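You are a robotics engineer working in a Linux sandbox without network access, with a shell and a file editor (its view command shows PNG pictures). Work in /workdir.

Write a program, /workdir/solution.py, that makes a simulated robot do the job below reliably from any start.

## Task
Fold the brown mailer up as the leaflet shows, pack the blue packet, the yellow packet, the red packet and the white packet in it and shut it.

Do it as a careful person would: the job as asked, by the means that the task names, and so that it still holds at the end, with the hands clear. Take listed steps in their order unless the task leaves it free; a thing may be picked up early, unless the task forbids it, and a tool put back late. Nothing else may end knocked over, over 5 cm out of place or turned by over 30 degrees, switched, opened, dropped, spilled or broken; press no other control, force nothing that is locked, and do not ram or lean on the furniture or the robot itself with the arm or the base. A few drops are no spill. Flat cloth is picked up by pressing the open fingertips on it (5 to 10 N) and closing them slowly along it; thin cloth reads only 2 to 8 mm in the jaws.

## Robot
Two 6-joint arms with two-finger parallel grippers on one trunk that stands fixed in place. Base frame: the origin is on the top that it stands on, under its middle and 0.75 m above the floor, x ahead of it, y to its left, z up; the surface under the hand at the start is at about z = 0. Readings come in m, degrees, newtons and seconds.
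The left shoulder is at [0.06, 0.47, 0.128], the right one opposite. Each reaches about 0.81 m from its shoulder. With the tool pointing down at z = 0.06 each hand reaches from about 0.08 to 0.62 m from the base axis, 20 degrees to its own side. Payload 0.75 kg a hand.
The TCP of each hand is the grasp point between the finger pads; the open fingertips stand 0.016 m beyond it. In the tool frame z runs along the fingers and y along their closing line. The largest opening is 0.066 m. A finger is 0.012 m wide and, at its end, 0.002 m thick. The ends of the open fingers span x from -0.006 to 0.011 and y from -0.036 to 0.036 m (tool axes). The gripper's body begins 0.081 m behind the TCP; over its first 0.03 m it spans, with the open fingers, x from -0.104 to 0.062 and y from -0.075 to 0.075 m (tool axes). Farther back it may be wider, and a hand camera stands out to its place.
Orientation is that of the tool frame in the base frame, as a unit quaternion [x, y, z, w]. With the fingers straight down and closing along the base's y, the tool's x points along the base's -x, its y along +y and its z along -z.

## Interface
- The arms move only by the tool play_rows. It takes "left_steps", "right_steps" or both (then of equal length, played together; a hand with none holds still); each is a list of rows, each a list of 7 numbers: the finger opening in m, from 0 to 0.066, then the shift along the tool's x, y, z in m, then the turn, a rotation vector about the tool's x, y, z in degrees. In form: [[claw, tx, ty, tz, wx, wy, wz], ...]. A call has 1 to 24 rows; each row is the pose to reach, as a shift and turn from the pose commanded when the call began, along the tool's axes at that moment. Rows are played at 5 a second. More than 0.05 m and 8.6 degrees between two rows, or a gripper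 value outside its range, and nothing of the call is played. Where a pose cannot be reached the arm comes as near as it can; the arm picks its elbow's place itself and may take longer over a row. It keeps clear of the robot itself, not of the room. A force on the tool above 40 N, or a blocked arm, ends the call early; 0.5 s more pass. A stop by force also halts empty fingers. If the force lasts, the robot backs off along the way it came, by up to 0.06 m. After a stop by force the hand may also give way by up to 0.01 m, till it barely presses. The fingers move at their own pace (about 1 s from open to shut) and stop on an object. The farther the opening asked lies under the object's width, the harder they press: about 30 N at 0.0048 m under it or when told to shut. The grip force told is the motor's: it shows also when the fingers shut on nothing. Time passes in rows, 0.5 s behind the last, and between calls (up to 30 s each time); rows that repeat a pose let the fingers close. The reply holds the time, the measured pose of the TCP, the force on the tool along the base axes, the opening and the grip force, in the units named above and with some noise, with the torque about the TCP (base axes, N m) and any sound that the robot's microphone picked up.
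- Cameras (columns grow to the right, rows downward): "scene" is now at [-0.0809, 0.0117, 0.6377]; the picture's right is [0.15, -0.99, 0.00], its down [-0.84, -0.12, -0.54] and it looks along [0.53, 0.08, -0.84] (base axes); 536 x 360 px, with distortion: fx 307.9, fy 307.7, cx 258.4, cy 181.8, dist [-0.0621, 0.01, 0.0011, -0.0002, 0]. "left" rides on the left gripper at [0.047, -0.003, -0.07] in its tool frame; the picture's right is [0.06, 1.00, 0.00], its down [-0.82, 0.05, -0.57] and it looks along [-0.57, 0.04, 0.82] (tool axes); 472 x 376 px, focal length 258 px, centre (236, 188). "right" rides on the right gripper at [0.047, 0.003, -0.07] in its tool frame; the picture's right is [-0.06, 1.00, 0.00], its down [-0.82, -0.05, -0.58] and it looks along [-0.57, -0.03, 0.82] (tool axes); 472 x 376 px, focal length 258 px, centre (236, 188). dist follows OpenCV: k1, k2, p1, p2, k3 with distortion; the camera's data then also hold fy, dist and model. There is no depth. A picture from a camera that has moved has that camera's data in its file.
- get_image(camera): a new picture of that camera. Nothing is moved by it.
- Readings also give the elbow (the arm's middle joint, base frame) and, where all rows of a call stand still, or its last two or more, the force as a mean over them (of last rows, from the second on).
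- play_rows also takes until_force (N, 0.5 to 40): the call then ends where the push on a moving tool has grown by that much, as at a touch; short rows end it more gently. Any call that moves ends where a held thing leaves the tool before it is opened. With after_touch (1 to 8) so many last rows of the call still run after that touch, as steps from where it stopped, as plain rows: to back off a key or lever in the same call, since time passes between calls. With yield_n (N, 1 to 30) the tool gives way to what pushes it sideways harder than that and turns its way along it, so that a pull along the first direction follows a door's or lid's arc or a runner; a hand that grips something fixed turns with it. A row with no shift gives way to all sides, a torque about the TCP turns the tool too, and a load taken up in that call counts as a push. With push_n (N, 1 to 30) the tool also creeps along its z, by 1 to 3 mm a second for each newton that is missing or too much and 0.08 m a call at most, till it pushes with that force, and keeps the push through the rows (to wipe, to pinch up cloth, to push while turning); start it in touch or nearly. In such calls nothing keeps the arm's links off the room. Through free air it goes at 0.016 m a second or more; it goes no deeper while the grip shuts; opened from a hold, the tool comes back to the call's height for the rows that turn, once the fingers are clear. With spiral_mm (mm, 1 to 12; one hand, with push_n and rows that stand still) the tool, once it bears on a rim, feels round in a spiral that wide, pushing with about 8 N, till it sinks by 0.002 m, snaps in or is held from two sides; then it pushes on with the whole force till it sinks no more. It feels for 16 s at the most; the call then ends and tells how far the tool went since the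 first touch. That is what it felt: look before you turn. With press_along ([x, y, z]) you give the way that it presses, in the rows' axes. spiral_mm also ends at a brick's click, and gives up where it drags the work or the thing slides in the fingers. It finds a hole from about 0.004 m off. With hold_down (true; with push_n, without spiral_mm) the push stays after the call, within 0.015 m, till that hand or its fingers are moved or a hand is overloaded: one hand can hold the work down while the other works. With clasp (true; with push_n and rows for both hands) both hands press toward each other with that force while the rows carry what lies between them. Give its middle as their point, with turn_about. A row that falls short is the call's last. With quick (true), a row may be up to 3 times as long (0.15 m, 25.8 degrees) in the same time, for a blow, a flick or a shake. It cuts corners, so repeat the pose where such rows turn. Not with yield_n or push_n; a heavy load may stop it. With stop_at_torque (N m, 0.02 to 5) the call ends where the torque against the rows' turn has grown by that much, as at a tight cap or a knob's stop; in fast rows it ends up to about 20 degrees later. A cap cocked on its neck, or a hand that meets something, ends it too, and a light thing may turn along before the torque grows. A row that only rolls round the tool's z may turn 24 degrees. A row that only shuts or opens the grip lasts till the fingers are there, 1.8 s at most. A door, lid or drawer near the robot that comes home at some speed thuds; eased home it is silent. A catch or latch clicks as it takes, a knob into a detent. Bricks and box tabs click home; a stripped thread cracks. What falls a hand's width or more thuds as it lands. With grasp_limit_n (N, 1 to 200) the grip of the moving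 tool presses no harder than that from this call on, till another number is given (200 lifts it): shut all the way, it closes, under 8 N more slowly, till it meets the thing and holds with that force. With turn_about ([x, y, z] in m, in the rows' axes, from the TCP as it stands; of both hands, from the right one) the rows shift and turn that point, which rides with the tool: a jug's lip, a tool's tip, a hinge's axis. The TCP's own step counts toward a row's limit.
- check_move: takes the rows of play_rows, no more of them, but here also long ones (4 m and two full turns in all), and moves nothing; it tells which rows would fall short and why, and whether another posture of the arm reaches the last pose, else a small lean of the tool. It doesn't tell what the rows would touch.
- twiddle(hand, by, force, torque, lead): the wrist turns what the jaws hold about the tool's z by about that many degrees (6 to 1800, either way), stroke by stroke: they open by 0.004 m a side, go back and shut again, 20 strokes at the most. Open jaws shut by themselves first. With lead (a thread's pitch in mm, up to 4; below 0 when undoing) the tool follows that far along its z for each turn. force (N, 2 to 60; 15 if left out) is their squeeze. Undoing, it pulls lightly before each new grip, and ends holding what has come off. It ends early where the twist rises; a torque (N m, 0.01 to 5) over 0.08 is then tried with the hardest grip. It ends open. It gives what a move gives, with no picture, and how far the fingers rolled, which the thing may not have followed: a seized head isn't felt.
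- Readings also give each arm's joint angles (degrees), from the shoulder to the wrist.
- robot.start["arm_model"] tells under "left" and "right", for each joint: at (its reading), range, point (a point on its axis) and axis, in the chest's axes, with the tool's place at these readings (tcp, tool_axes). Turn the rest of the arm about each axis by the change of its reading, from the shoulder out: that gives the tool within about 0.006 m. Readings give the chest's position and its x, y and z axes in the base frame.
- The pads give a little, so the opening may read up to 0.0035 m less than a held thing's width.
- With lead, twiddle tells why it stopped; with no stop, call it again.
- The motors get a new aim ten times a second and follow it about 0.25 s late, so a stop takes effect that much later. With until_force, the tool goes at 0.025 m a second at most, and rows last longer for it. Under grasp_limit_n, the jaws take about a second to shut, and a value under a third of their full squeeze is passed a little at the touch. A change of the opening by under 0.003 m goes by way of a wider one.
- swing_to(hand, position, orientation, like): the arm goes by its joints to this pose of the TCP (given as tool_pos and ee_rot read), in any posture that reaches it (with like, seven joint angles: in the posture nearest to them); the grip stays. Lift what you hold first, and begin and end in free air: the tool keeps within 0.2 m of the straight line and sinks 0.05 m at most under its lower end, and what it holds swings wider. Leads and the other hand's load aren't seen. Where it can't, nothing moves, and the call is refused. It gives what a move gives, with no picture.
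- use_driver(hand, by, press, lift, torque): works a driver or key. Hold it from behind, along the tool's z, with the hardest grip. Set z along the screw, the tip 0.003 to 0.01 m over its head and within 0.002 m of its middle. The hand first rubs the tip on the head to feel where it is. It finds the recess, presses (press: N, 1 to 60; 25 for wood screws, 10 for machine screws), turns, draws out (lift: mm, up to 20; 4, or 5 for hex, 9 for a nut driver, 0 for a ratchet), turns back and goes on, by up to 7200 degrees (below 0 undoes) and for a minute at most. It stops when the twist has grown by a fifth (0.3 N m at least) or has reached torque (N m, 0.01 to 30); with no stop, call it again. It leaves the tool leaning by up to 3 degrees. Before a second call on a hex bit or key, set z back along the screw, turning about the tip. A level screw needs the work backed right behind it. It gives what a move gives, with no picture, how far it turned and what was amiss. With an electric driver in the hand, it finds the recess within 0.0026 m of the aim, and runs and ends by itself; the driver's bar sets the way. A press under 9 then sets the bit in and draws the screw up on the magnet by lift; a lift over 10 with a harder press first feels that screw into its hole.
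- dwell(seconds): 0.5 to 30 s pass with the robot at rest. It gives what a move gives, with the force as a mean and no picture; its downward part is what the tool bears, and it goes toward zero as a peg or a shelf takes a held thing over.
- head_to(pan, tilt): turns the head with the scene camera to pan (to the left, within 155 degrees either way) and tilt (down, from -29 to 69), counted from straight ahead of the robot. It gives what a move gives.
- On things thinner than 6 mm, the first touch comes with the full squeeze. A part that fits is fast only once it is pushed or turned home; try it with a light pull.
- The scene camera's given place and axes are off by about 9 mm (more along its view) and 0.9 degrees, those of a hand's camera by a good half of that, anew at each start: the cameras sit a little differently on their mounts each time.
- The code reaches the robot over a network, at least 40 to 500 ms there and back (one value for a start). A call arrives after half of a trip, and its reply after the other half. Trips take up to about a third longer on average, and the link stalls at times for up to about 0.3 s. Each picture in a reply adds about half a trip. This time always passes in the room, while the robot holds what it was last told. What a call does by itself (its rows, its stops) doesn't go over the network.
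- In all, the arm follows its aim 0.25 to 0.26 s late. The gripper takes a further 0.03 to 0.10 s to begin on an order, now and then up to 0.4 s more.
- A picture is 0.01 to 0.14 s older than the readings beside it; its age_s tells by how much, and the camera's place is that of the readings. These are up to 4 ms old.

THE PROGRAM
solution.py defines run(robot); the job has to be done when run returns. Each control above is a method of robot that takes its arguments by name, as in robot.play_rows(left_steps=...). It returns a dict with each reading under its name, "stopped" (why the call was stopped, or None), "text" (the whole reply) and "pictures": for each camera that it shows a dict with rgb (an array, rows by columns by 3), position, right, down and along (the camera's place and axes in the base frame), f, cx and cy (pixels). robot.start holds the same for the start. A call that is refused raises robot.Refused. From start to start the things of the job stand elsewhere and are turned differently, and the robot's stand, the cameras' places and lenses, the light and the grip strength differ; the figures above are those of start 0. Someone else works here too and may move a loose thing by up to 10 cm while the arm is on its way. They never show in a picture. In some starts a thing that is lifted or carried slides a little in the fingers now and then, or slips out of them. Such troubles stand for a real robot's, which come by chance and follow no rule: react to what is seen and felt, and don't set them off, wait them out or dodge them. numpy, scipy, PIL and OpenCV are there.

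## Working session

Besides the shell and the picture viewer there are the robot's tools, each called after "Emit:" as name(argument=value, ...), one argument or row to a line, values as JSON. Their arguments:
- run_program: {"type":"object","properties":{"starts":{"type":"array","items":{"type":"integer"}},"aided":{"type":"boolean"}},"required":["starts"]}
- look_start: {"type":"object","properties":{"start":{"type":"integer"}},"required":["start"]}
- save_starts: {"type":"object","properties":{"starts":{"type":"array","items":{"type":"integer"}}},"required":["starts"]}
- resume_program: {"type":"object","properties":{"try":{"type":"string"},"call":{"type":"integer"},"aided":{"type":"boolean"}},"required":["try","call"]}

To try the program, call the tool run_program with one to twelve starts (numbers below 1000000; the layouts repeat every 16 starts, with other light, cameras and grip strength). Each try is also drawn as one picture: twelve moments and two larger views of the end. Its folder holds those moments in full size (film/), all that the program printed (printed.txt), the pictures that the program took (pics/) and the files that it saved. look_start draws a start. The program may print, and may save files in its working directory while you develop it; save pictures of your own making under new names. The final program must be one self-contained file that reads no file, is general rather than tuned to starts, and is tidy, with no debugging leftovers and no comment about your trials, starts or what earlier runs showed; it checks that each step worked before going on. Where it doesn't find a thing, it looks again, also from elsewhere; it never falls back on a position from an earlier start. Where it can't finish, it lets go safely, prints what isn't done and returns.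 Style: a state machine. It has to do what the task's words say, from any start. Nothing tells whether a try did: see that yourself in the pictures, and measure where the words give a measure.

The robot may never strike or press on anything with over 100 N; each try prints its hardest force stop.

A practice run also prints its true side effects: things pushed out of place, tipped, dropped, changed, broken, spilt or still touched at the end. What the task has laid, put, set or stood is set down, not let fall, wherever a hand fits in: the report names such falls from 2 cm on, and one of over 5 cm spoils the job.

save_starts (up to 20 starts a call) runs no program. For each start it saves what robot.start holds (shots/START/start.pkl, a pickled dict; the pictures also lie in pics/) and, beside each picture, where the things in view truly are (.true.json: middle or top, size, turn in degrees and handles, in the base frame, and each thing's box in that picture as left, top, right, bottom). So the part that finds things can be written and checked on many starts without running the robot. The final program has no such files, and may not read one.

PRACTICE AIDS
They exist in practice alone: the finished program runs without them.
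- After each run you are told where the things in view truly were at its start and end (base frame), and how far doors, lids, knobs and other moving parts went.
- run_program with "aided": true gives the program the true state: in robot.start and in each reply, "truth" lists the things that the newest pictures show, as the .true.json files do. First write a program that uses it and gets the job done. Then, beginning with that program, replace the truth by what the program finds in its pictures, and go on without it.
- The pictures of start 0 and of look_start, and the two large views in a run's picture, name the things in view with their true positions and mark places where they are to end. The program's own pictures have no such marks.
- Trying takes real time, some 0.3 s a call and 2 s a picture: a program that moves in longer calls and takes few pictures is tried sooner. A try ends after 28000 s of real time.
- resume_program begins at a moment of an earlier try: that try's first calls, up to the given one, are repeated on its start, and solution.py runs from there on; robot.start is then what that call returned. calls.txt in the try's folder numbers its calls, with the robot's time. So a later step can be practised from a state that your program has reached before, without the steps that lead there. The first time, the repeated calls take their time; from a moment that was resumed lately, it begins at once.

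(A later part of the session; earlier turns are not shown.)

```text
truly, parts that move: brown mailer right inner wall turns from 90 (shut) to 0 (open) degrees: 0 at the start, 0 to 110 on the way, 86 at the end; brown mailer right wall top turns from 90 (shut) to 0 (open) degrees: 0 at the start, 0 to 97.4 on the way, 93.4 at the end; brown mailer right outer wall turns from 90 (shut) to 0 (open) degrees: 0 at the start, 0 to 90.4 on the way, 89.6 at the end; brown mailer right front ear turns from 90 (shut) to 0 (open) degrees: -0 at the start, -36.3 to 170.7 on the way, 89.5 at the end; brown mailer right back ear turns from 90 (shut) to 0 (open) degrees: 0 at the start, -35 to 168.1 on the way, 89.6 at the end; brown mailer right lid wing turns from 90 (shut) to 0 (open) degrees: 0 at the start, 0 to 172 on the way, 90.2 at the end; brown mailer front wall turns from 90 (shut) to 0 (open) degrees: 0 at the start, 0 to 143.6 on the way, 85.2 at the end; brown mailer left back ear turns from 90 (shut) to 0 (open) degrees: 0 at the start, -1.1 to 168.1 on the way, 89.6 at the end
The mailer is folded, packed and shut.

start 140302: the program ran to its end; ended at 1202 s after 516 calls; force stops 0; side effects: none; picture: runs/116_start140302/film.png
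truly, at the start (base frame, m): brown mailer middle [0.135, 0.217, 0.002], turned -68.0 degrees; blue packet middle [0.526, 0.361, 0.008], turned -106.0 degrees; brown mailer inside top [0.138, 0.219, 0.003], turned -68.0 degrees; yellow packet middle [0.21, -0.091, 0.008], turned 56.0 degrees; red packet middle [0.335, -0.028, 0.008], turned 59.0 degrees; white packet middle [0.572, 0.233, 0.008], turned -93.0 degrees; brown mailer right inner wall middle [0.214, 0.024, 0.002], turned to 0.0 degrees (shut 90.0, open 0.0); brown mailer right wall top middle [0.201, 0.056, 0.002], turned to 0.0 degrees (shut 90.0, open 0.0); brown mailer right back ear middle [0.275, 0.129, 0.002], turned to 0.0 degrees (shut 90.0, open 0.0); brown mailer right outer wall middle [0.188, 0.088, 0.002], turned to 0.0 degrees (shut 90.0, open 0.0); leaflet middle [0.525, -0.062, 0.133], turned -84.0 degrees; brown mailer right lid wing middle [0.362, 0.18, 0.002], turned to 0.0 degrees (shut 90.0, open 0.0); brown mailer right front ear middle [0.096, 0.056, 0.002], turned to -0.0 degrees (shut 90.0, open 0.0); brown mailer left lid wing middle [0.27, 0.403, 0.002], turned to 0.0 degrees (shut 90.0, open 0.0); brown mailer back wall middle [0.225, 0.255, 0.002], turned to -0.0 degrees (shut 90.0, open 0.0); wide steel spring middle [0.2, -0.235, 0.01], turned -70.0 degrees
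truly, at the end (base frame, m): white neck cover middle [0.275, -0.26, 0.007], turned -78.0 degrees; wide steel spring middle [0.2, -0.235, 0.01], turned -70.0 degrees; black grip pad middle [0.195, -0.305, 0.004], turned -105.0 degrees; large grey hook middle [0.301, -0.376, 0.005], turned -10.0 degrees; white hanger lever middle [0.094, -0.216, 0.004], turned -85.0 degrees; brown mailer right wall top middle [0.225, -0.023, 0.064], turned to 92.4 degrees (shut 90.0, open 0.0); blue hanger jaw middle [0.074, -0.293, 0.012], turned -96.0 degrees; brown mailer left wall top middle [0.243, 0.187, 0.065], turned to 90.3 degrees (shut 90.0, open 0.0); brown mailer right outer wall middle [0.225, -0.026, 0.033], turned to 89.6 degrees (shut 90.0, open 0.0); teal dryer arm middle [0.475, 0.548, 0.008], turned -173.0 degrees; brown mailer right inner wall middle [0.226, -0.019, 0.033], turned to 86.9 degrees (shut 90.0, open 0.0); brown mailer left outer wall middle [0.243, 0.19, 0.033], turned to 89.6 degrees (shut 90.0, open 0.0); brown mailer left inner wall middle [0.242, 0.183, 0.033], turned to 89.0 degrees (shut 90.0, open 0.0); brown mailer left lid wing middle [0.242, 0.179, 0.039], turned to 89.8 degrees (shut 90.0, open 0.0); leaflet middle [0.525, -0.062, 0.133], turned -84.0 degrees; brown mailer lid middle [0.234, 0.082, 0.062], turned to 90.8 degrees (shut 90.0, open 0.0)
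truly, parts that move: brown mailer right inner wall turns from 90 (shut) to 0 (open) degrees: 0 at the start, 0 to 108.4 on the way, 86.9 at the end; brown mailer right wall top turns from 90 (shut) to 0 (open) degrees: 0 at the start, 0 to 98.1 on the way, 92.4 at the end; brown mailer right back ear turns from 90 (shut) to 0 (open) degrees: 0 at the start, -33 to 164 on the way, 89.6 at the end; brown mailer right outer wall turns from 90 (shut) to 0 (open) degrees: 0 at the start, 0 to 90.4 on the way, 89.6 at the end; brown mailer right lid wing turns from 90 (shut) to 0 (open) degrees: 0 at the start, 0 to 172 on the way, 90.3 at the end; brown mailer right front ear turns from 90 (shut) to 0 (open) degrees: -0 at the start, -36.7 to 170.4 on the way, 89.5 at the end; brown mailer left lid wing turns from 90 (shut) to 0 (open) degrees: 0 at the start, 0 to 172 on the way, 89.8 at the end; brown mailer back wall turns from 90 (shut) to 0 (open) degrees: -0 at the start, -0.5 to 140.6 on the way, 91.2 at the end
The mailer is folded, packed and shut.

start 140351: the program ran to its end; ended at 1227 s after 557 calls; force stops 0; side effects: none; picture: runs/116_start140351/film.png
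truly, at the start (base frame, m): brown mailer middle [0.113, 0.271, 0.002], turned -114.0 degrees; blue packet middle [0.507, 0.444, 0.008], turned 68.0 degrees; brown mailer inside top [0.117, 0.269, 0.003], turned -114.0 degrees; yellow packet middle [0.285, -0.062, 0.008], turned 77.0 degrees; red packet middle [0.463, 0.311, 0.008], turned 150.0 degrees; white packet middle [0.357, 0.074, 0.011], turned -104.0 degrees; brown mailer right lid wing middle [0.242, 0.08, 0.002], turned to 0.0 degrees (shut 90.0, open 0.0); brown mailer tuck flap middle [0.375, 0.152, 0.002], turned to -0.0 degrees (shut 90.0, open 0.0); brown mailer right back ear middle [0.146, 0.108, 0.002], turned to 0.0 degrees (shut 90.0, open 0.0); leaflet middle [0.525, -0.052, 0.133], turned -92.0 degrees; brown mailer lid middle [0.291, 0.191, 0.002], turned to -0.0 degrees (shut 90.0, open 0.0); wide steel spring middle [0.2, -0.185, 0.01], turned -70.0 degrees; brown mailer left inner wall middle [0.2, 0.462, 0.002], turned to 0.0 degrees (shut 90.0, open 0.0); white neck cover middle [0.275, -0.21, 0.007], turned -78.0 degrees; brown mailer left wall top middle [0.186, 0.43, 0.002], turned to 0.0 degrees (shut 90.0, open 0.0); brown mailer left back ear middle [0.257, 0.354, 0.002], turned to 0.0 degrees (shut 90.0, open 0.0)
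truly, at the end (base frame, m): white neck cover middle [0.275, -0.21, 0.007], turned -78.0 degrees; wide steel spring middle [0.2, -0.185, 0.01], turned -70.0 degrees; black grip pad middle [0.195, -0.255, 0.004], turned -105.0 degrees; large grey hook middle [0.301, -0.326, 0.005], turned -10.0 degrees; brown mailer right wall top middle [0.233, -0.026, 0.064], turned to 93.9 degrees (shut 90.0, open 0.0); blue hanger jaw middle [0.074, -0.243, 0.012], turned -96.0 degrees; white hanger lever middle [0.094, -0.166, 0.004], turned -85.0 degrees; brown mailer right outer wall middle [0.233, -0.03, 0.033], turned to 89.6 degrees (shut 90.0, open 0.0); brown mailer left wall top middle [0.251, 0.183, 0.064], turned to 92.6 degrees (shut 90.0, open 0.0); brown mailer right inner wall middle [0.234, -0.022, 0.033], turned to 85.4 degrees (shut 90.0, open 0.0); brown mailer right lid wing middle [0.234, -0.018, 0.039], turned to 90.2 degrees (shut 90.0, open 0.0); brown mailer right front ear middle [0.194, -0.023, 0.034], turned to 89.5 degrees (shut 90.0, open 0.0); brown mailer left outer wall middle [0.251, 0.187, 0.033], turned to 89.6 degrees (shut 90.0, open 0.0); brown mailer left inner wall middle [0.25, 0.18, 0.033], turned to 86.7 degrees (shut 90.0, open 0.0); brown mailer left lid wing middle [0.249, 0.175, 0.039], turned to 91.6 degrees (shut 90.0, open 0.0); teal dryer arm middle [0.475, 0.598, 0.008], turned -173.0 degrees
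truly, parts that move: brown mailer right lid wing turns from 90 (shut) to 0 (open) degrees: 0 at the start, 0 to 172 on the way, 90.2 at the end; brown mailer tuck flap turns from 90 (shut) to 0 (open) degrees: -0 at the start, -1.6 to 119.7 on the way, 88.7 at the end; brown mailer right back ear turns from 90 (shut) to 0 (open) degrees: 0 at the start, -32.3 to 166 on the way, 89.6 at the end; brown mailer lid turns from 90 (shut) to 0 (open) degrees: -0 at the start, -2.2 to 90.8 on the way, 90.8 at the end; brown mailer left inner wall turns from 90 (shut) to 0 (open) degrees: 0 at the start, 0 to 109.3 on the way, 86.7 at the end; brown mailer left wall top turns from 90 (shut) to 0 (open) degrees: 0 at the start, 0 to 98.7 on the way, 92.6 at the end; brown mailer left back ear turns from 90 (shut) to 0 (open) degrees: 0 at the start, -1.1 to 172 on the way, 89.6 at the end; brown mailer left outer wall turns from 90 (shut) to 0 (open) degrees: 0 at the start, 0 to 90.4 on the way, 89.6 at the end
clear work area: the yellow packet was not gripped
The mailer is folded, packed and shut.

start 140394: the program ran to its end; ended at 1353 s after 613 calls; force stops 0; side effects: none; picture: runs/116_start140394/film.png
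truly, at the start (base frame, m): brown mailer middle [0.07, 0.288, 0.002], turned -78.0 degrees; blue packet middle [0.463, 0.284, 0.008], turned 138.0 degrees; brown mailer inside top [0.074, 0.289, 0.003], turned -78.0 degrees; yellow packet middle [0.101, -0.052, 0.008], turned -168.0 degrees; red packet middle [0.348, -0.103, 0.008], turned 82.0 degrees; white packet middle [0.489, 0.156, 0.008], turned 58.0 degrees; brown mailer right inner wall middle [0.114, 0.084, 0.002], turned to 0.0 degrees (shut 90.0, open 0.0); brown mailer right back ear middle [0.193, 0.177, 0.002], turned to 0.0 degrees (shut 90.0, open 0.0); brown mailer right lid wing middle [0.287, 0.211, 0.002], turned to 0.0 degrees (shut 90.0, open 0.0); brown mailer right wall top middle [0.107, 0.117, 0.002], turned to 0.0 degrees (shut 90.0, open 0.0); brown mailer tuck flap middle [0.351, 0.348, 0.002], turned to -0.0 degrees (shut 90.0, open 0.0); teal dryer arm middle [0.475, 0.548, 0.008], turned -173.0 degrees; leaflet middle [0.538, -0.119, 0.133], turned -90.0 degrees; brown mailer right outer wall middle [0.099, 0.151, 0.002], turned to 0.0 degrees (shut 90.0, open 0.0); brown mailer left lid wing middle [0.237, 0.447, 0.002], turned to 0.0 degrees (shut 90.0, open 0.0); wide steel spring middle [0.2, -0.235, 0.01], turned -70.0 degrees
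truly, at the end (base frame, m): white neck cover middle [0.275, -0.26, 0.007], turned -78.0 degrees; wide steel spring middle [0.2, -0.235, 0.01], turned -70.0 degrees; black grip pad middle [0.195, -0.305, 0.004], turned -105.0 degrees; large grey hook middle [0.301, -0.376, 0.005], turned -10.0 degrees; white hanger lever middle [0.094, -0.216, 0.004], turned -85.0 degrees; brown mailer right wall top middle [0.223, -0.02, 0.064], turned to 93.0 degrees (shut 90.0, open 0.0); blue hanger jaw middle [0.074, -0.293, 0.012], turned -96.0 degrees; brown mailer left wall top middle [0.227, 0.19, 0.064], turned to 92.7 degrees (shut 90.0, open 0.0); brown mailer right outer wall middle [0.223, -0.023, 0.033], turned to 89.6 degrees (shut 90.0, open 0.0); brown mailer right inner wall middle [0.223, -0.016, 0.033], turned to 86.3 degrees (shut 90.0, open 0.0); teal dryer arm middle [0.475, 0.548, 0.008], turned -173.0 degrees; brown mailer left outer wall middle [0.227, 0.194, 0.033], turned to 89.6 degrees (shut 90.0, open 0.0); brown mailer left inner wall middle [0.227, 0.187, 0.033], turned to 86.6 degrees (shut 90.0, open 0.0); brown mailer left lid wing middle [0.227, 0.182, 0.039], turned to 90.2 degrees (shut 90.0, open 0.0); leaflet middle [0.538, -0.119, 0.133], turned -90.0 degrees; grey end stop middle [0.02, -0.39, 0.007], turned -100.0 degrees
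truly, parts that move: brown mailer right inner wall turns from 90 (shut) to 0 (open) degrees: 0 at the start, 0 to 110.1 on the way, 86.3 at the end; brown mailer right back ear turns from 90 (shut) to 0 (open) degrees: 0 at the start, -34.1 to 166.5 on the way, 89.6 at the end; brown mailer right lid wing turns from 90 (shut) to 0 (open) degrees: 0 at the start, 0 to 172 on the way, 90.6 at the end; brown mailer right wall top turns from 90 (shut) to 0 (open) degrees: 0 at the start, 0 to 98.2 on the way, 93 at the end; brown mailer tuck flap turns from 90 (shut) to 0 (open) degrees: -0 at the start, -2.2 to 118.6 on the way, 88.7 at the end; brown mailer right outer wall turns from 90 (shut) to 0 (open) degrees: 0 at the start, 0 to 90.4 on the way, 89.6 at the end; brown mailer left lid wing turns from 90 (shut) to 0 (open) degrees: 0 at the start, 0 to 172 on the way, 90.2 at the end; brown mailer lid turns from 90 (shut) to 0 (open) degrees: 0 at the start, -2.4 to 90.8 on the way, 90.8 at the end
clear work area: the red packet was not gripped
The mailer is folded, packed and shut.

start 140437: the program ran to its end; ended at 1198 s after 535 calls; force stops 0; side effects: none; picture: runs/116_start140437/film.png
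truly, at the start (base frame, m): brown mailer middle [0.136, 0.254, 0.002], turned -104.0 degrees; blue packet middle [0.362, 0.079, 0.01], turned 127.0 degrees; brown mailer inside top [0.14, 0.253, 0.003], turned -104.0 degrees; yellow packet middle [0.226, -0.07, 0.008], turned -86.0 degrees; red packet middle [0.554, 0.227, 0.008], turned -3.0 degrees; white packet middle [0.342, -0.06, 0.008], turned 111.0 degrees; brown mailer right lid wing middle [0.299, 0.091, 0.002], turned to -0.0 degrees (shut 90.0, open 0.0); brown mailer right back ear middle [0.199, 0.1, 0.002], turned to 0.0 degrees (shut 90.0, open 0.0); brown mailer left lid wing middle [0.355, 0.325, 0.002], turned to 0.0 degrees (shut 90.0, open 0.0); brown mailer left back ear middle [0.262, 0.362, 0.002], turned to 0.0 degrees (shut 90.0, open 0.0); leaflet middle [0.541, -0.101, 0.133], turned -92.0 degrees; brown mailer right inner wall middle [0.087, 0.051, 0.002], turned to 0.0 degrees (shut 90.0, open 0.0); brown mailer right wall top middle [0.095, 0.084, 0.002], turned to 0.0 degrees (shut 90.0, open 0.0); brown mailer lid middle [0.325, 0.208, 0.002], turned to -0.0 degrees (shut 90.0, open 0.0); brown mailer right outer wall middle [0.103, 0.118, 0.002], turned to 0.0 degrees (shut 90.0, open 0.0); brown mailer left inner wall middle [0.186, 0.457, 0.002], turned to 0.0 degrees (shut 90.0, open 0.0)
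truly, at the end (base frame, m): white neck cover middle [0.275, -0.26, 0.007], turned -78.0 degrees; wide steel spring middle [0.2, -0.235, 0.01], turned -70.0 degrees; black grip pad middle [0.195, -0.305, 0.004], turned -105.0 degrees; large grey hook middle [0.301, -0.376, 0.005], turned -10.0 degrees; brown mailer right wall top middle [0.233, -0.026, 0.064], turned to 93.9 degrees (shut 90.0, open 0.0); white hanger lever middle [0.094, -0.216, 0.004], turned -85.0 degrees; blue hanger jaw middle [0.074, -0.293, 0.012], turned -96.0 degrees; brown mailer right outer wall middle [0.232, -0.029, 0.033], turned to 89.6 degrees (shut 90.0, open 0.0); brown mailer left wall top middle [0.241, 0.184, 0.065], turned to 89.3 degrees (shut 90.0, open 0.0); brown mailer right inner wall middle [0.233, -0.022, 0.033], turned to 85.4 degrees (shut 90.0, open 0.0); brown mailer right lid wing middle [0.232, -0.017, 0.039], turned to 90.7 degrees (shut 90.0, open 0.0); teal dryer arm middle [0.475, 0.548, 0.008], turned -173.0 degrees; brown mailer left outer wall middle [0.241, 0.188, 0.033], turned to 89.6 degrees (shut 90.0, open 0.0); brown mailer left inner wall middle [0.241, 0.181, 0.034], turned to 90.0 degrees (shut 90.0, open 0.0); brown mailer left lid wing middle [0.24, 0.177, 0.039], turned to 89.1 degrees (shut 90.0, open 0.0); leaflet middle [0.541, -0.101, 0.133], turned -92.0 degrees
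truly, parts that move: brown mailer right lid wing turns from 90 (shut) to 0 (open) degrees: -0 at the start, -0 to 172 on the way, 90.7 at the end; brown mailer right back ear turns from 90 (shut) to 0 (open) degrees: 0 at the start, -33.4 to 164.8 on the way, 89.6 at the end; brown mailer left lid wing turns from 90 (shut) to 0 (open) degrees: 0 at the start, 0 to 172 on the way, 89.1 at the end; brown mailer left back ear turns from 90 (shut) to 0 (open) degrees: 0 at the start, -1.1 to 169.1 on the way, 89.6 at the end; brown mailer right inner wall turns from 90 (shut) to 0 (open) degrees: 0 at the start, 0 to 110.2 on the way, 85.4 at the end; brown mailer right wall top turns from 90 (shut) to 0 (open) degrees: 0 at the start, -0.1 to 97.7 on the way, 93.9 at the end; brown mailer lid turns from 90 (shut) to 0 (open) degrees: -0 at the start, -1.8 to 90.8 on the way, 90.8 at the end; brown mailer right outer wall turns from 90 (shut) to 0 (open) degrees: 0 at the start, 0 to 90.4 on the way, 89.6 at the end
The mailer is folded, packed and shut.

start 140482: the program ran to its end; ended at 1282 s after 608 calls; force stops 4, the hardest at 44 N; side effects: none; picture: runs/116_start140482/film.png
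truly, at the start (base frame, m): brown mailer middle [0.096, 0.29, 0.002], turned -88.0 degrees; blue packet middle [0.376, 0.109, 0.008], turned 13.0 degrees; brown mailer inside top [0.1, 0.29, 0.003], turned -88.0 degrees; yellow packet middle [0.233, 0.055, 0.008], turned -90.0 degrees; red packet middle [0.502, 0.428, 0.008], turned 22.0 degrees; white packet middle [0.304, -0.028, 0.008], turned -69.0 degrees; leaflet middle [0.494, -0.56, 0.133], turned -90.0 degrees; large grey hook middle [0.301, -0.376, 0.005], turned -10.0 degrees; brown mailer left lid wing middle [0.288, 0.417, 0.002], turned to 0.0 degrees (shut 90.0, open 0.0); brown mailer lid middle [0.29, 0.296, 0.002], turned to -0.0 degrees (shut 90.0, open 0.0); brown mailer tuck flap middle [0.383, 0.299, 0.002], turned to -0.0 degrees (shut 90.0, open 0.0); brown mailer left back ear middle [0.188, 0.428, 0.002], turned to 0.0 degrees (shut 90.0, open 0.0); white neck cover middle [0.275, -0.26, 0.007], turned -78.0 degrees; brown mailer back wall middle [0.194, 0.293, 0.002], turned to -0.0 degrees (shut 90.0, open 0.0); black grip pad middle [0.195, -0.305, 0.004], turned -105.0 degrees; white hanger frame middle [0.157, -0.56, 0.01], turned -90.0 degrees
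truly, at the end (base frame, m): white neck cover middle [0.275, -0.26, 0.007], turned -78.0 degrees; wide steel spring middle [0.2, -0.235, 0.01], turned -70.0 degrees; black grip pad middle [0.195, -0.305, 0.004], turned -105.0 degrees; large grey hook middle [0.301, -0.376, 0.005], turned -10.0 degrees; white hanger lever middle [0.094, -0.216, 0.004], turned -85.0 degrees; brown mailer right wall top middle [0.224, -0.015, 0.064], turned to 91.3 degrees (shut 90.0, open 0.0); blue hanger jaw middle [0.074, -0.293, 0.012], turned -96.0 degrees; brown mailer left wall top middle [0.232, 0.196, 0.065], turned to 89.8 degrees (shut 90.0, open 0.0); brown mailer right outer wall middle [0.224, -0.018, 0.033], turned to 89.6 degrees (shut 90.0, open 0.0); teal dryer arm middle [0.475, 0.548, 0.008], turned -173.0 degrees; brown mailer left outer wall middle [0.232, 0.199, 0.033], turned to 89.6 degrees (shut 90.0, open 0.0); brown mailer right inner wall middle [0.224, -0.011, 0.033], turned to 88.1 degrees (shut 90.0, open 0.0); brown mailer right lid wing middle [0.224, -0.006, 0.039], turned to 90.1 degrees (shut 90.0, open 0.0); brown mailer left inner wall middle [0.232, 0.192, 0.034], turned to 89.5 degrees (shut 90.0, open 0.0); brown mailer left lid wing middle [0.231, 0.187, 0.039], turned to 91.8 degrees (shut 90.0, open 0.0); leaflet middle [0.544, -0.112, 0.133], turned -91.0 degrees
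truly, parts that move: brown mailer left lid wing turns from 90 (shut) to 0 (open) degrees: 0 at the start, -0.9 to 172 on the way, 91.8 at the end; brown mailer lid turns from 90 (shut) to 0 (open) degrees: -0 at the start, -2.3 to 90.8 on the way, 90.8 at the end; brown mailer tuck flap turns from 90 (shut) to 0 (open) degrees: -0 at the start, -1.8 to 116.3 on the way, 88.7 at the end; brown mailer left back ear turns from 90 (shut) to 0 (open) degrees: 0 at the start, 0 to 171 on the way, 89.6 at the end; brown mailer back wall turns from 90 (shut) to 0 (open) degrees: -0 at the start, -0.5 to 140.4 on the way, 91.2 at the end; brown mailer left outer wall turns from 90 (shut) to 0 (open) degrees: 0 at the start, 0 to 90.4 on the way, 89.6 at the end; brown mailer right lid wing turns from 90 (shut) to 0 (open) degrees: 0 at the start, 0 to 172 on the way, 90.1 at the end; brown mailer right back ear turns from 90 (shut) to 0 (open) degrees: 0 at the start, -32.5 to 163.4 on the way, 89.6 at the end
raise front wall: stopped in row 10 (right hand): the force on the tool passed its limit at 40 N (the readings are from after the stop); the commanded pose is now the measured one
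raise front wall: stopped in row 11 (right hand): the force on the tool passed its limit at 44 N (the readings are from after the stop); the commanded pose is now the measured one
raise front wall: stopped in row 12 (right hand): the force on the tool passed its limit at 40 N (the readings are from after the stop); the commanded pose is now the measured one
raise front wall: stopped (right hand): the force on the tool passed its limit at 40 N (the readings are from after the stop); the commanded pose is now the measured one
The mailer is folded, packed and shut.

start 140534: the program ran to its end; ended at 1249 s after 595 calls; force stops 0; side effects: none; picture: runs/116_start140534/film.png
truly, at the start (base frame, m): brown mailer middle [0.096, 0.266, 0.002], turned -92.0 degrees; blue packet middle [0.499, 0.289, 0.008], turned 32.0 degrees; brown mailer inside top [0.1, 0.266, 0.003], turned -92.0 degrees; yellow packet middle [0.257, 0.033, 0.008], turned -13.0 degrees; red packet middle [0.455, 0.384, 0.008], turned -107.0 degrees; white packet middle [0.227, -0.085, 0.008], turned -3.0 degrees; leaflet middle [0.494, -0.56, 0.133], turned -90.0 degrees; large grey hook middle [0.301, -0.376, 0.005], turned -10.0 degrees; brown mailer left lid wing middle [0.297, 0.379, 0.002], turned to 0.0 degrees (shut 90.0, open 0.0); teal dryer arm middle [0.475, 0.548, 0.008], turned -173.0 degrees; white neck cover middle [0.275, -0.26, 0.007], turned -78.0 degrees; brown mailer left back ear middle [0.198, 0.397, 0.002], turned to 0.0 degrees (shut 90.0, open 0.0); black grip pad middle [0.195, -0.305, 0.004], turned -105.0 degrees; white hanger frame middle [0.157, -0.56, 0.01], turned -90.0 degrees; brown mailer tuck flap middle [0.383, 0.254, 0.002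], turned to -0.0 degrees (shut 90.0, open 0.0); brown mailer lid middle [0.29, 0.258, 0.002], turned to -0.0 degrees (shut 90.0, open 0.0)
truly, at the end (base frame, m): white neck cover middle [0.275, -0.26, 0.007], turned -78.0 degrees; wide steel spring middle [0.2, -0.235, 0.01], turned -70.0 degrees; black grip pad middle [0.195, -0.305, 0.004], turned -105.0 degrees; large grey hook middle [0.301, -0.376, 0.005], turned -10.0 degrees; brown mailer right wall top middle [0.222, -0.026, 0.064], turned to 91.3 degrees (shut 90.0, open 0.0); white hanger lever middle [0.094, -0.216, 0.004], turned -85.0 degrees; blue hanger jaw middle [0.074, -0.293, 0.012], turned -96.0 degrees; brown mailer left wall top middle [0.232, 0.184, 0.064], turned to 92.8 degrees (shut 90.0, open 0.0); brown mailer right outer wall middle [0.222, -0.03, 0.033], turned to 89.6 degrees (shut 90.0, open 0.0); brown mailer right inner wall middle [0.222, -0.022, 0.033], turned to 88.1 degrees (shut 90.0, open 0.0); brown mailer right lid wing middle [0.222, -0.018, 0.039], turned to 90.4 degrees (shut 90.0, open 0.0); teal dryer arm middle [0.475, 0.548, 0.008], turned -173.0 degrees; brown mailer left outer wall middle [0.232, 0.187, 0.033], turned to 89.6 degrees (shut 90.0, open 0.0); brown mailer left inner wall middle [0.232, 0.18, 0.033], turned to 86.5 degrees (shut 90.0, open 0.0); brown mailer left lid wing middle [0.231, 0.175, 0.039], turned to 92.0 degrees (shut 90.0, open 0.0); leaflet middle [0.501, -0.043, 0.133], turned -88.0 degrees
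truly, parts that move: brown mailer left lid wing turns from 90 (shut) to 0 (open) degrees: 0 at the start, 0 to 172 on the way, 92 at the end; brown mailer left back ear turns from 90 (shut) to 0 (open) degrees: 0 at the start, -1.1 to 172 on the way, 89.6 at the end; brown mailer tuck flap turns from 90 (shut) to 0 (open) degrees: -0 at the start, -1.5 to 118.5 on the way, 88.7 at the end; brown mailer lid turns from 90 (shut) to 0 (open) degrees: -0 at the start, -2.6 to 90.8 on the way, 90.8 at the end; brown mailer left outer wall turns from 90 (shut) to 0 (open) degrees: 0 at the start, 0 to 90.4 on the way, 89.6 at the end; brown mailer back wall turns from 90 (shut) to 0 (open) degrees: -0 at the start, -1.4 to 140.4 on the way, 91.2 at the end; brown mailer right lid wing turns from 90 (shut) to 0 (open) degrees: 0 at the start, -1.4 to 172 on the way, 90.4 at the end; brown mailer right back ear turns from 90 (shut) to 0 (open) degrees: 0 at the start, -33.2 to 162.6 on the way, 89.6 at the end
raise back wall: the blank slipped out of the fingers
raise back wall: the blank slipped out of the fingers
raise back wall: the blank slipped out of the fingers
The mailer is folded, packed and shut.
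```

```bash
cd /workdir && python3 ends.py 116 && cat src/e_pack.py src/c_moves.py && tail -n 75 runs/116_start140159/calls.txt | cut -c1-220
```

```text
# ---------------------------------------------------------------- the packets

CARRY = 38
GRIPPER_PARTS = (((-22, 25), (-75, -38, 38, 75), (-97, -112)), ((-104, -60), (-22, 22), (-100, -145)), ((62,), (-10, 10), (-78, -100)),
                 ((-18, 24), (-58, 58), (-70,)), ((-2, 8), (-35, 35), (0,)))
GRIPPER = np.array([point for part in GRIPPER_PARTS for point in itertools.product(*part)])


# How the hand stands over a packet: turned askew, tilted along it, rolled across it, and which way round.
Hold = namedtuple('Hold', 'skew tilt roll turn')
ALL_HOLDS = [Hold(*way) for way in itertools.product(range(-33, 34, 11), (-28, -14, 0, 14, 28, 41), (-10, 0, 10), (0, 180))]
LEVEL_HOLDS = [Hold(0, 0, 0, 0), Hold(0, 0, 0, 180)]


def astride(place, hold):
    height = 6 + hold.tilt / 25 + abs(hold.roll) / 8
    return place @ frame(Z * height, Z * (hold.turn + hold.skew)) @ rot(X, hold.roll) @ grip((0, 0, 0), lean(0, hold.tilt))


def lookout(arm, place):
    """The pose from which the hand's camera sees a packet between the fingers."""
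    outward = (place[:3, 3] - SHOULDER[arm.hand]) * (1, 1, 0)
    return grip(place[:3, 3] + 90 * Z - max(130, np.linalg.norm(outward) - 460) * unit(outward), lean(heading(outward), 0))


def approach(arm, place, hold):
    """The poses on the way from the lookout to a packet, and those on the way back with it."""
    pose, look = astride(place, hold), lookout(arm, place)
    inward, lifted = frame((look - place)[:3, 3] * (.6, .6, 0)), raised(pose, CARRY)
    upright = raised(look, lifted[2, 3] - look[2, 3])
    return ([inward @ above(backed(pose, 45), 60), backed(pose, 45), pose],
            [lifted] + [blend(inward @ lifted, upright, t) for t in (0, .5, 1)])


def effort(arm, room, place, hold):
    """How awkward a hold is; infinite where the arm is stretched out, twisted far or too near to the room."""
    way_in, way_out = approach(arm, place, hold)
    if not all(arm.reaches(pose) and room.clearance(at(pose, GRIPPER)) > 12 for pose in way_out + way_in):
        return np.inf
    q = arm.joints_for(way_in[-1])
    return np.abs(hold[:3]) @ (2, 1, 5) + 6 * max(86 - q[2], 0) if q[2] > 66 and abs(q[3] + q[5]) < 125 else np.inf


def easiest(arm, room, place, holds):
    return min((effort(arm, room, place, hold), hold) for hold in holds)


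def pick(rig, arm, room, colour, place, holds):
    """Looks at the packet from close by, grips it and lifts it toward the arm."""
    travel(rig, arm, lookout(arm, place), OPEN, 90)
    place = find_packets(rig.look(arm.hand), [place]).get(colour)
    require(place is not None, f'the {colour} packet is no longer where it was seen')
    cost, hold = easiest(arm, room, place, holds)
    require(cost < np.inf, f'there is no room to grip the {colour} packet')
    way_in, way_out = approach(arm, place, hold)
    travel(rig, arm, way_in[0])
    rig.move(arm, *way_in[1:], speed=100)
    trim(rig, arm)
    rig.move(arm, Step(None, 30), WAIT, WAIT)
    require(36 < arm.width < 56, f'the {colour} packet was not gripped')
    arm.load = place @ rot(Z, hold.skew), hold._replace(skew=0)
    carry(rig, arm, *way_out)


def carry(rig, arm, *poses, speed=150):
    rig.move(arm, *poses, speed=speed, twist=8, carrying=True)
    require(arm.width > 34, 'a packet slipped out of the fingers')


def put(rig, arm, place):
    (_, off, pose), way_out = approach(arm, place, arm.load[1])
    travel(rig, arm, way_out[-1])
    carry(rig, arm, *way_out[::-1], raised(pose, 8))
    rig.move(arm, pose, WAIT, Step(None, 60), WAIT, WAIT, speed=40)
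    arm.load = None
    rig.move(arm, off, above(off, 60), lookout(arm, place), speed=200, twist=8)
    travel(rig, arm, REST[arm.hand])


def seat_pose(box, u, v, height=0, roll=0):
    """The left hand with a packet in the mailer; roll leans it away from the lid about the front fingertip."""
    half = PACKET[1] / 2
    return box @ frame((u, v - half, CARD + 6 + height), X * roll) @ tool(-1, (0, half, 0), 180, 0, 180)


def free_seat(places):
    """For packets at these places in the mailer: the next one's column, whether it goes to the back, and its height."""
    def room(u):
        corners = [at(place, rectangle(PACKET)) for place in places]
        return min([c[:, 1].min() for c in corners if c[:, 0].min() < u + 35 and c[:, 0].max() > u - 35], default=WALL_CREASE)

    u = max((39, -39, 48, -48), key=room)
    if room(u) > 7:
        return u, room(u) == WALL_CREASE, 0
    return np.clip(min(places, key=lambda place: abs(place[1, 3] + 18))[0, 3], -48, 48), False, PACKET[2]


def stow(rig, box, u, back, height):
    """Sets the held packet down in the front half, where the hand clears the lid, and may push it on to the back."""
    arm = rig.left
    way = [(-320, 100, CARRY), (-290, -35, CARRY), (-190, -35, CARRY), (-160, -35, 76), (u, -35, 76), (u, -22, 45)]
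    travel(rig, arm, seat_pose(box, *way[0]))
    carry(rig, arm, *[seat_pose(box, *p) for p in way[1:3]])
    carry(rig, arm, *[seat_pose(box, *p) for p in way[3:]], seat_pose(box, u, -18, height + 8))
    rig.move(arm, seat_pose(box, u, -18, height), WAIT, Step(None, 48), WAIT, WAIT, speed=40)
    arm.load = None
    if back:
        rig.move(arm, *[seat_pose(box, u, v, 1, roll) for v, roll in ((-16, 0), (8, 14), (37, 27))], speed=60)
        rig.move(arm, seat_pose(box, u, 30, 20, 27))
    rig.move(arm, seat_pose(box, u, -18, height + 25), *[seat_pose(box, *p) for p in way[:2:-1]], speed=170)
    retire(rig, box, -1)


# ---------------------------------------------------------------- plain moves

WAIT = Step(None)
REST = {'left': grip((290, 430, 200), lean(-20, 0)), 'right': grip((260, -250, 200), lean(45, 0))}
SURVEY_POSES = {
    'left': [((240, 330, 170), -60, 0, 0), ((290, 280, 130), -130, 14, -30), ((330, 230, 150), 180, 12, -25),
             ((250, 150, 110), -60, 22, -45), ((230, 230, 140), 40, 14, 0), ((200, 300, 100), -10, 18, 0)],
    'right': [((230, -20, 170), 75, 22, 0), ((260, 50, 120), 105, 20, -35), ((190, 20, 90), 70, 5, -35),
              ((250, -10, 110), 45, 18, 45), ((220, 110, 110), 75, 35, 15), ((220, -150, 130), 95, 12, 0)]}


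def require(condition, complaint):
    if not condition:
        raise Trouble(complaint)


def raised(pose, height):
    return frame(Z * height) @ pose


def above(pose, level):
    return raised(pose, max(level - pose[2, 3], 0))


def backed(pose, distance):
    return pose @ frame(-Z * distance)


def hand_at(rig, side):
    return rig.right if side > 0 else rig.left


def tool(side, point, azimuth, tilt, housing, across=0):
    """A pose at the mailer's right side or its mirror image: the fingers lean to the azimuth, and the gripper's
    large housing stands out toward the heading given for it."""
    mirror = 0 if side > 0 else 180
    return grip(np.multiply(point, (side, 1, 1)), lean(mirror + side * azimuth, tilt, side * (azimuth - housing)), side * across)


def travel(rig, arm, pose, gap=None, level=0):
    """Goes up to the level and then straight to the pose."""
    if arm.goal[2, 3] < level - 1:
        rig.move(arm, above(arm.goal, level), speed=200)
    rig.move(arm, *[Step(p, gap) for p in arm.way_to(pose)], speed=220, twist=8)
    if np.linalg.norm(arm.tip - pose[:3, 3]) > 10:
        rig.tell()


def hover(rig, arm, pose, gap, level):
    """Goes up to the level, across, and down to just above the pose."""
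    travel(rig, arm, above(pose, level), gap, level)
    rig.move(arm, raised(pose, 10), speed=200)


def trim(rig, arm):
    """Makes up for what the arm has come to rest off its goal."""
    goal = arm.goal[:3, 3]
    for _ in range(2):
        if np.linalg.norm(goal - arm.tip) > 3:
            rig.move(arm, frame(np.clip(0.6 * (goal - arm.tip), -4, 4)) @ arm.goal)


def feel_down(rig, arm, pose):
    """Lowers the fingertips until they bear on something; returns how far above the pose that is."""
    rig.move(arm, raised(pose, 1), speed=40)
    for depth in range(1, 13, 2):
        before = arm.tip[2]
        if arm.force[2] < 14:
            rig.move(arm, raised(pose, -depth))
        if before - arm.tip[2] < 1:
            return arm.tip[2] - pose[2, 3]
    raise Trouble('the fingertips found nothing to bear on')


def press(rig, arm, pose, level=60, force=24):
    """Sets the shut fingertips down at the pose and leaves them pressing there."""
    hover(rig, arm, pose, SHUT, level)
    feel_down(rig, arm, pose)
    for _ in range(5):
        if arm.force[2] > force - 3:
            return
        rig.move(arm, Step(None, None, arm.push - Z * min(force - arm.force[2], 12) * 0.8))


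def withdraw(rig, arm, distance, gap=None):
    """Backs out along the fingers."""
    rig.move(arm, Step(None, gap), WAIT, backed(arm.goal, distance))


def retire(rig, box, side):
    """Takes a hand that is free of the mailer to its place of rest: round the lid, or over it where that is tight."""
    arm = hand_at(rig, side)
    short = 190 - side * at(inv(box), arm.tip)[0]
    if short > 0 and side < 0 and box[1, 3] > 160:
        travel(rig, arm, above(REST[arm.hand], 280), level=280)
    elif short > 0:
        rig.move(arm, frame(side * short * box[:3, 0]) @ arm.goal, speed=200)
    travel(rig, arm, REST[arm.hand], level=90)


def survey_arms(rig, survey):
    """Calibrates the arms by pictures of the flat blank from several sides."""
    for hand, arm in rig.arms.items():
        views = []
        for point, *turn in SURVEY_POSES[hand]:
            travel(rig, arm, grip(point, lean(*turn)), OPEN)
            views.append(rig.look(hand))
            if survey.add(views[-1], 60 if survey.count(arm) < 2 else 0) and survey.count(arm) < 4:
                survey.solve()
        survey.fingers[hand] = views[0], match_fingers(views, arm.mount, arm.width)
        travel(rig, arm, REST[hand])
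        require(survey.count(arm) >= 3, f'the {hand} hand did not see enough of the blank')
    require(survey.solve() < 1, 'the pictures of the blank do not agree')
385 799.3 s play_rows
386 800.1 s play_rows
387 802.2 s play_rows
388 803.0 s swing_to
389 803.8 s swing_to
390 803.9 s get_image
391 806.6 s get_image
392 811.5 s head_to
393 811.5 s get_image
394 815.7 s head_to
395 817.9 s play_rows
396 817.9 s get_image
397 820.7 s play_rows
398 821.4 s swing_to
399 822.2 s swing_to
400 824.0 s play_rows
401 826.2 s play_rows
402 827.0 s swing_to
403 827.8 s swing_to
404 827.8 s get_image
405 830.4 s get_image
406 835.0 s head_to
407 835.1 s get_image
408 839.8 s head_to
409 841.9 s play_rows
410 842.0 s get_image
411 845.6 s play_rows
412 846.4 s swing_to
413 847.2 s swing_to
414 848.9 s play_rows
415 851.1 s play_rows
416 851.9 s swing_to
417 852.7 s swing_to
418 852.8 s get_image
419 857.4 s get_image
420 863.2 s head_to
421 863.3 s get_image
422 867.4 s head_to
423 869.6 s play_rows
424 869.6 s get_image
425 872.1 s play_rows
426 873.0 s swing_to
427 873.8 s swing_to
428 875.6 s play_rows
429 877.8 s play_rows
430 878.6 s swing_to
431 879.4 s swing_to
432 879.4 s get_image
433 882.9 s get_image
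434 888.7 s head_to
435 888.8 s get_image
436 893.7 s head_to
437 895.8 s play_rows
438 895.9 s get_image
439 899.0 s play_rows
440 899.7 s swing_to
441 900.5 s swing_to
442 902.5 s play_rows
443 904.7 s play_rows
444 905.5 s swing_to
445 906.2 s swing_to
446 906.3 s get_image
447 909.5 s get_image
448 914.8 s head_to
449 914.8 s get_image
450 918.8 s head_to
451 921.0 s play_rows
452 921.1 s get_image
453 924.4 s play_rows
454 925.2 s swing_to
455 926.0 s swing_to
456 927.8 s play_rows
457 929.2 s play_rows
458 930.0 s swing_to
459 930.7 s swing_to
```

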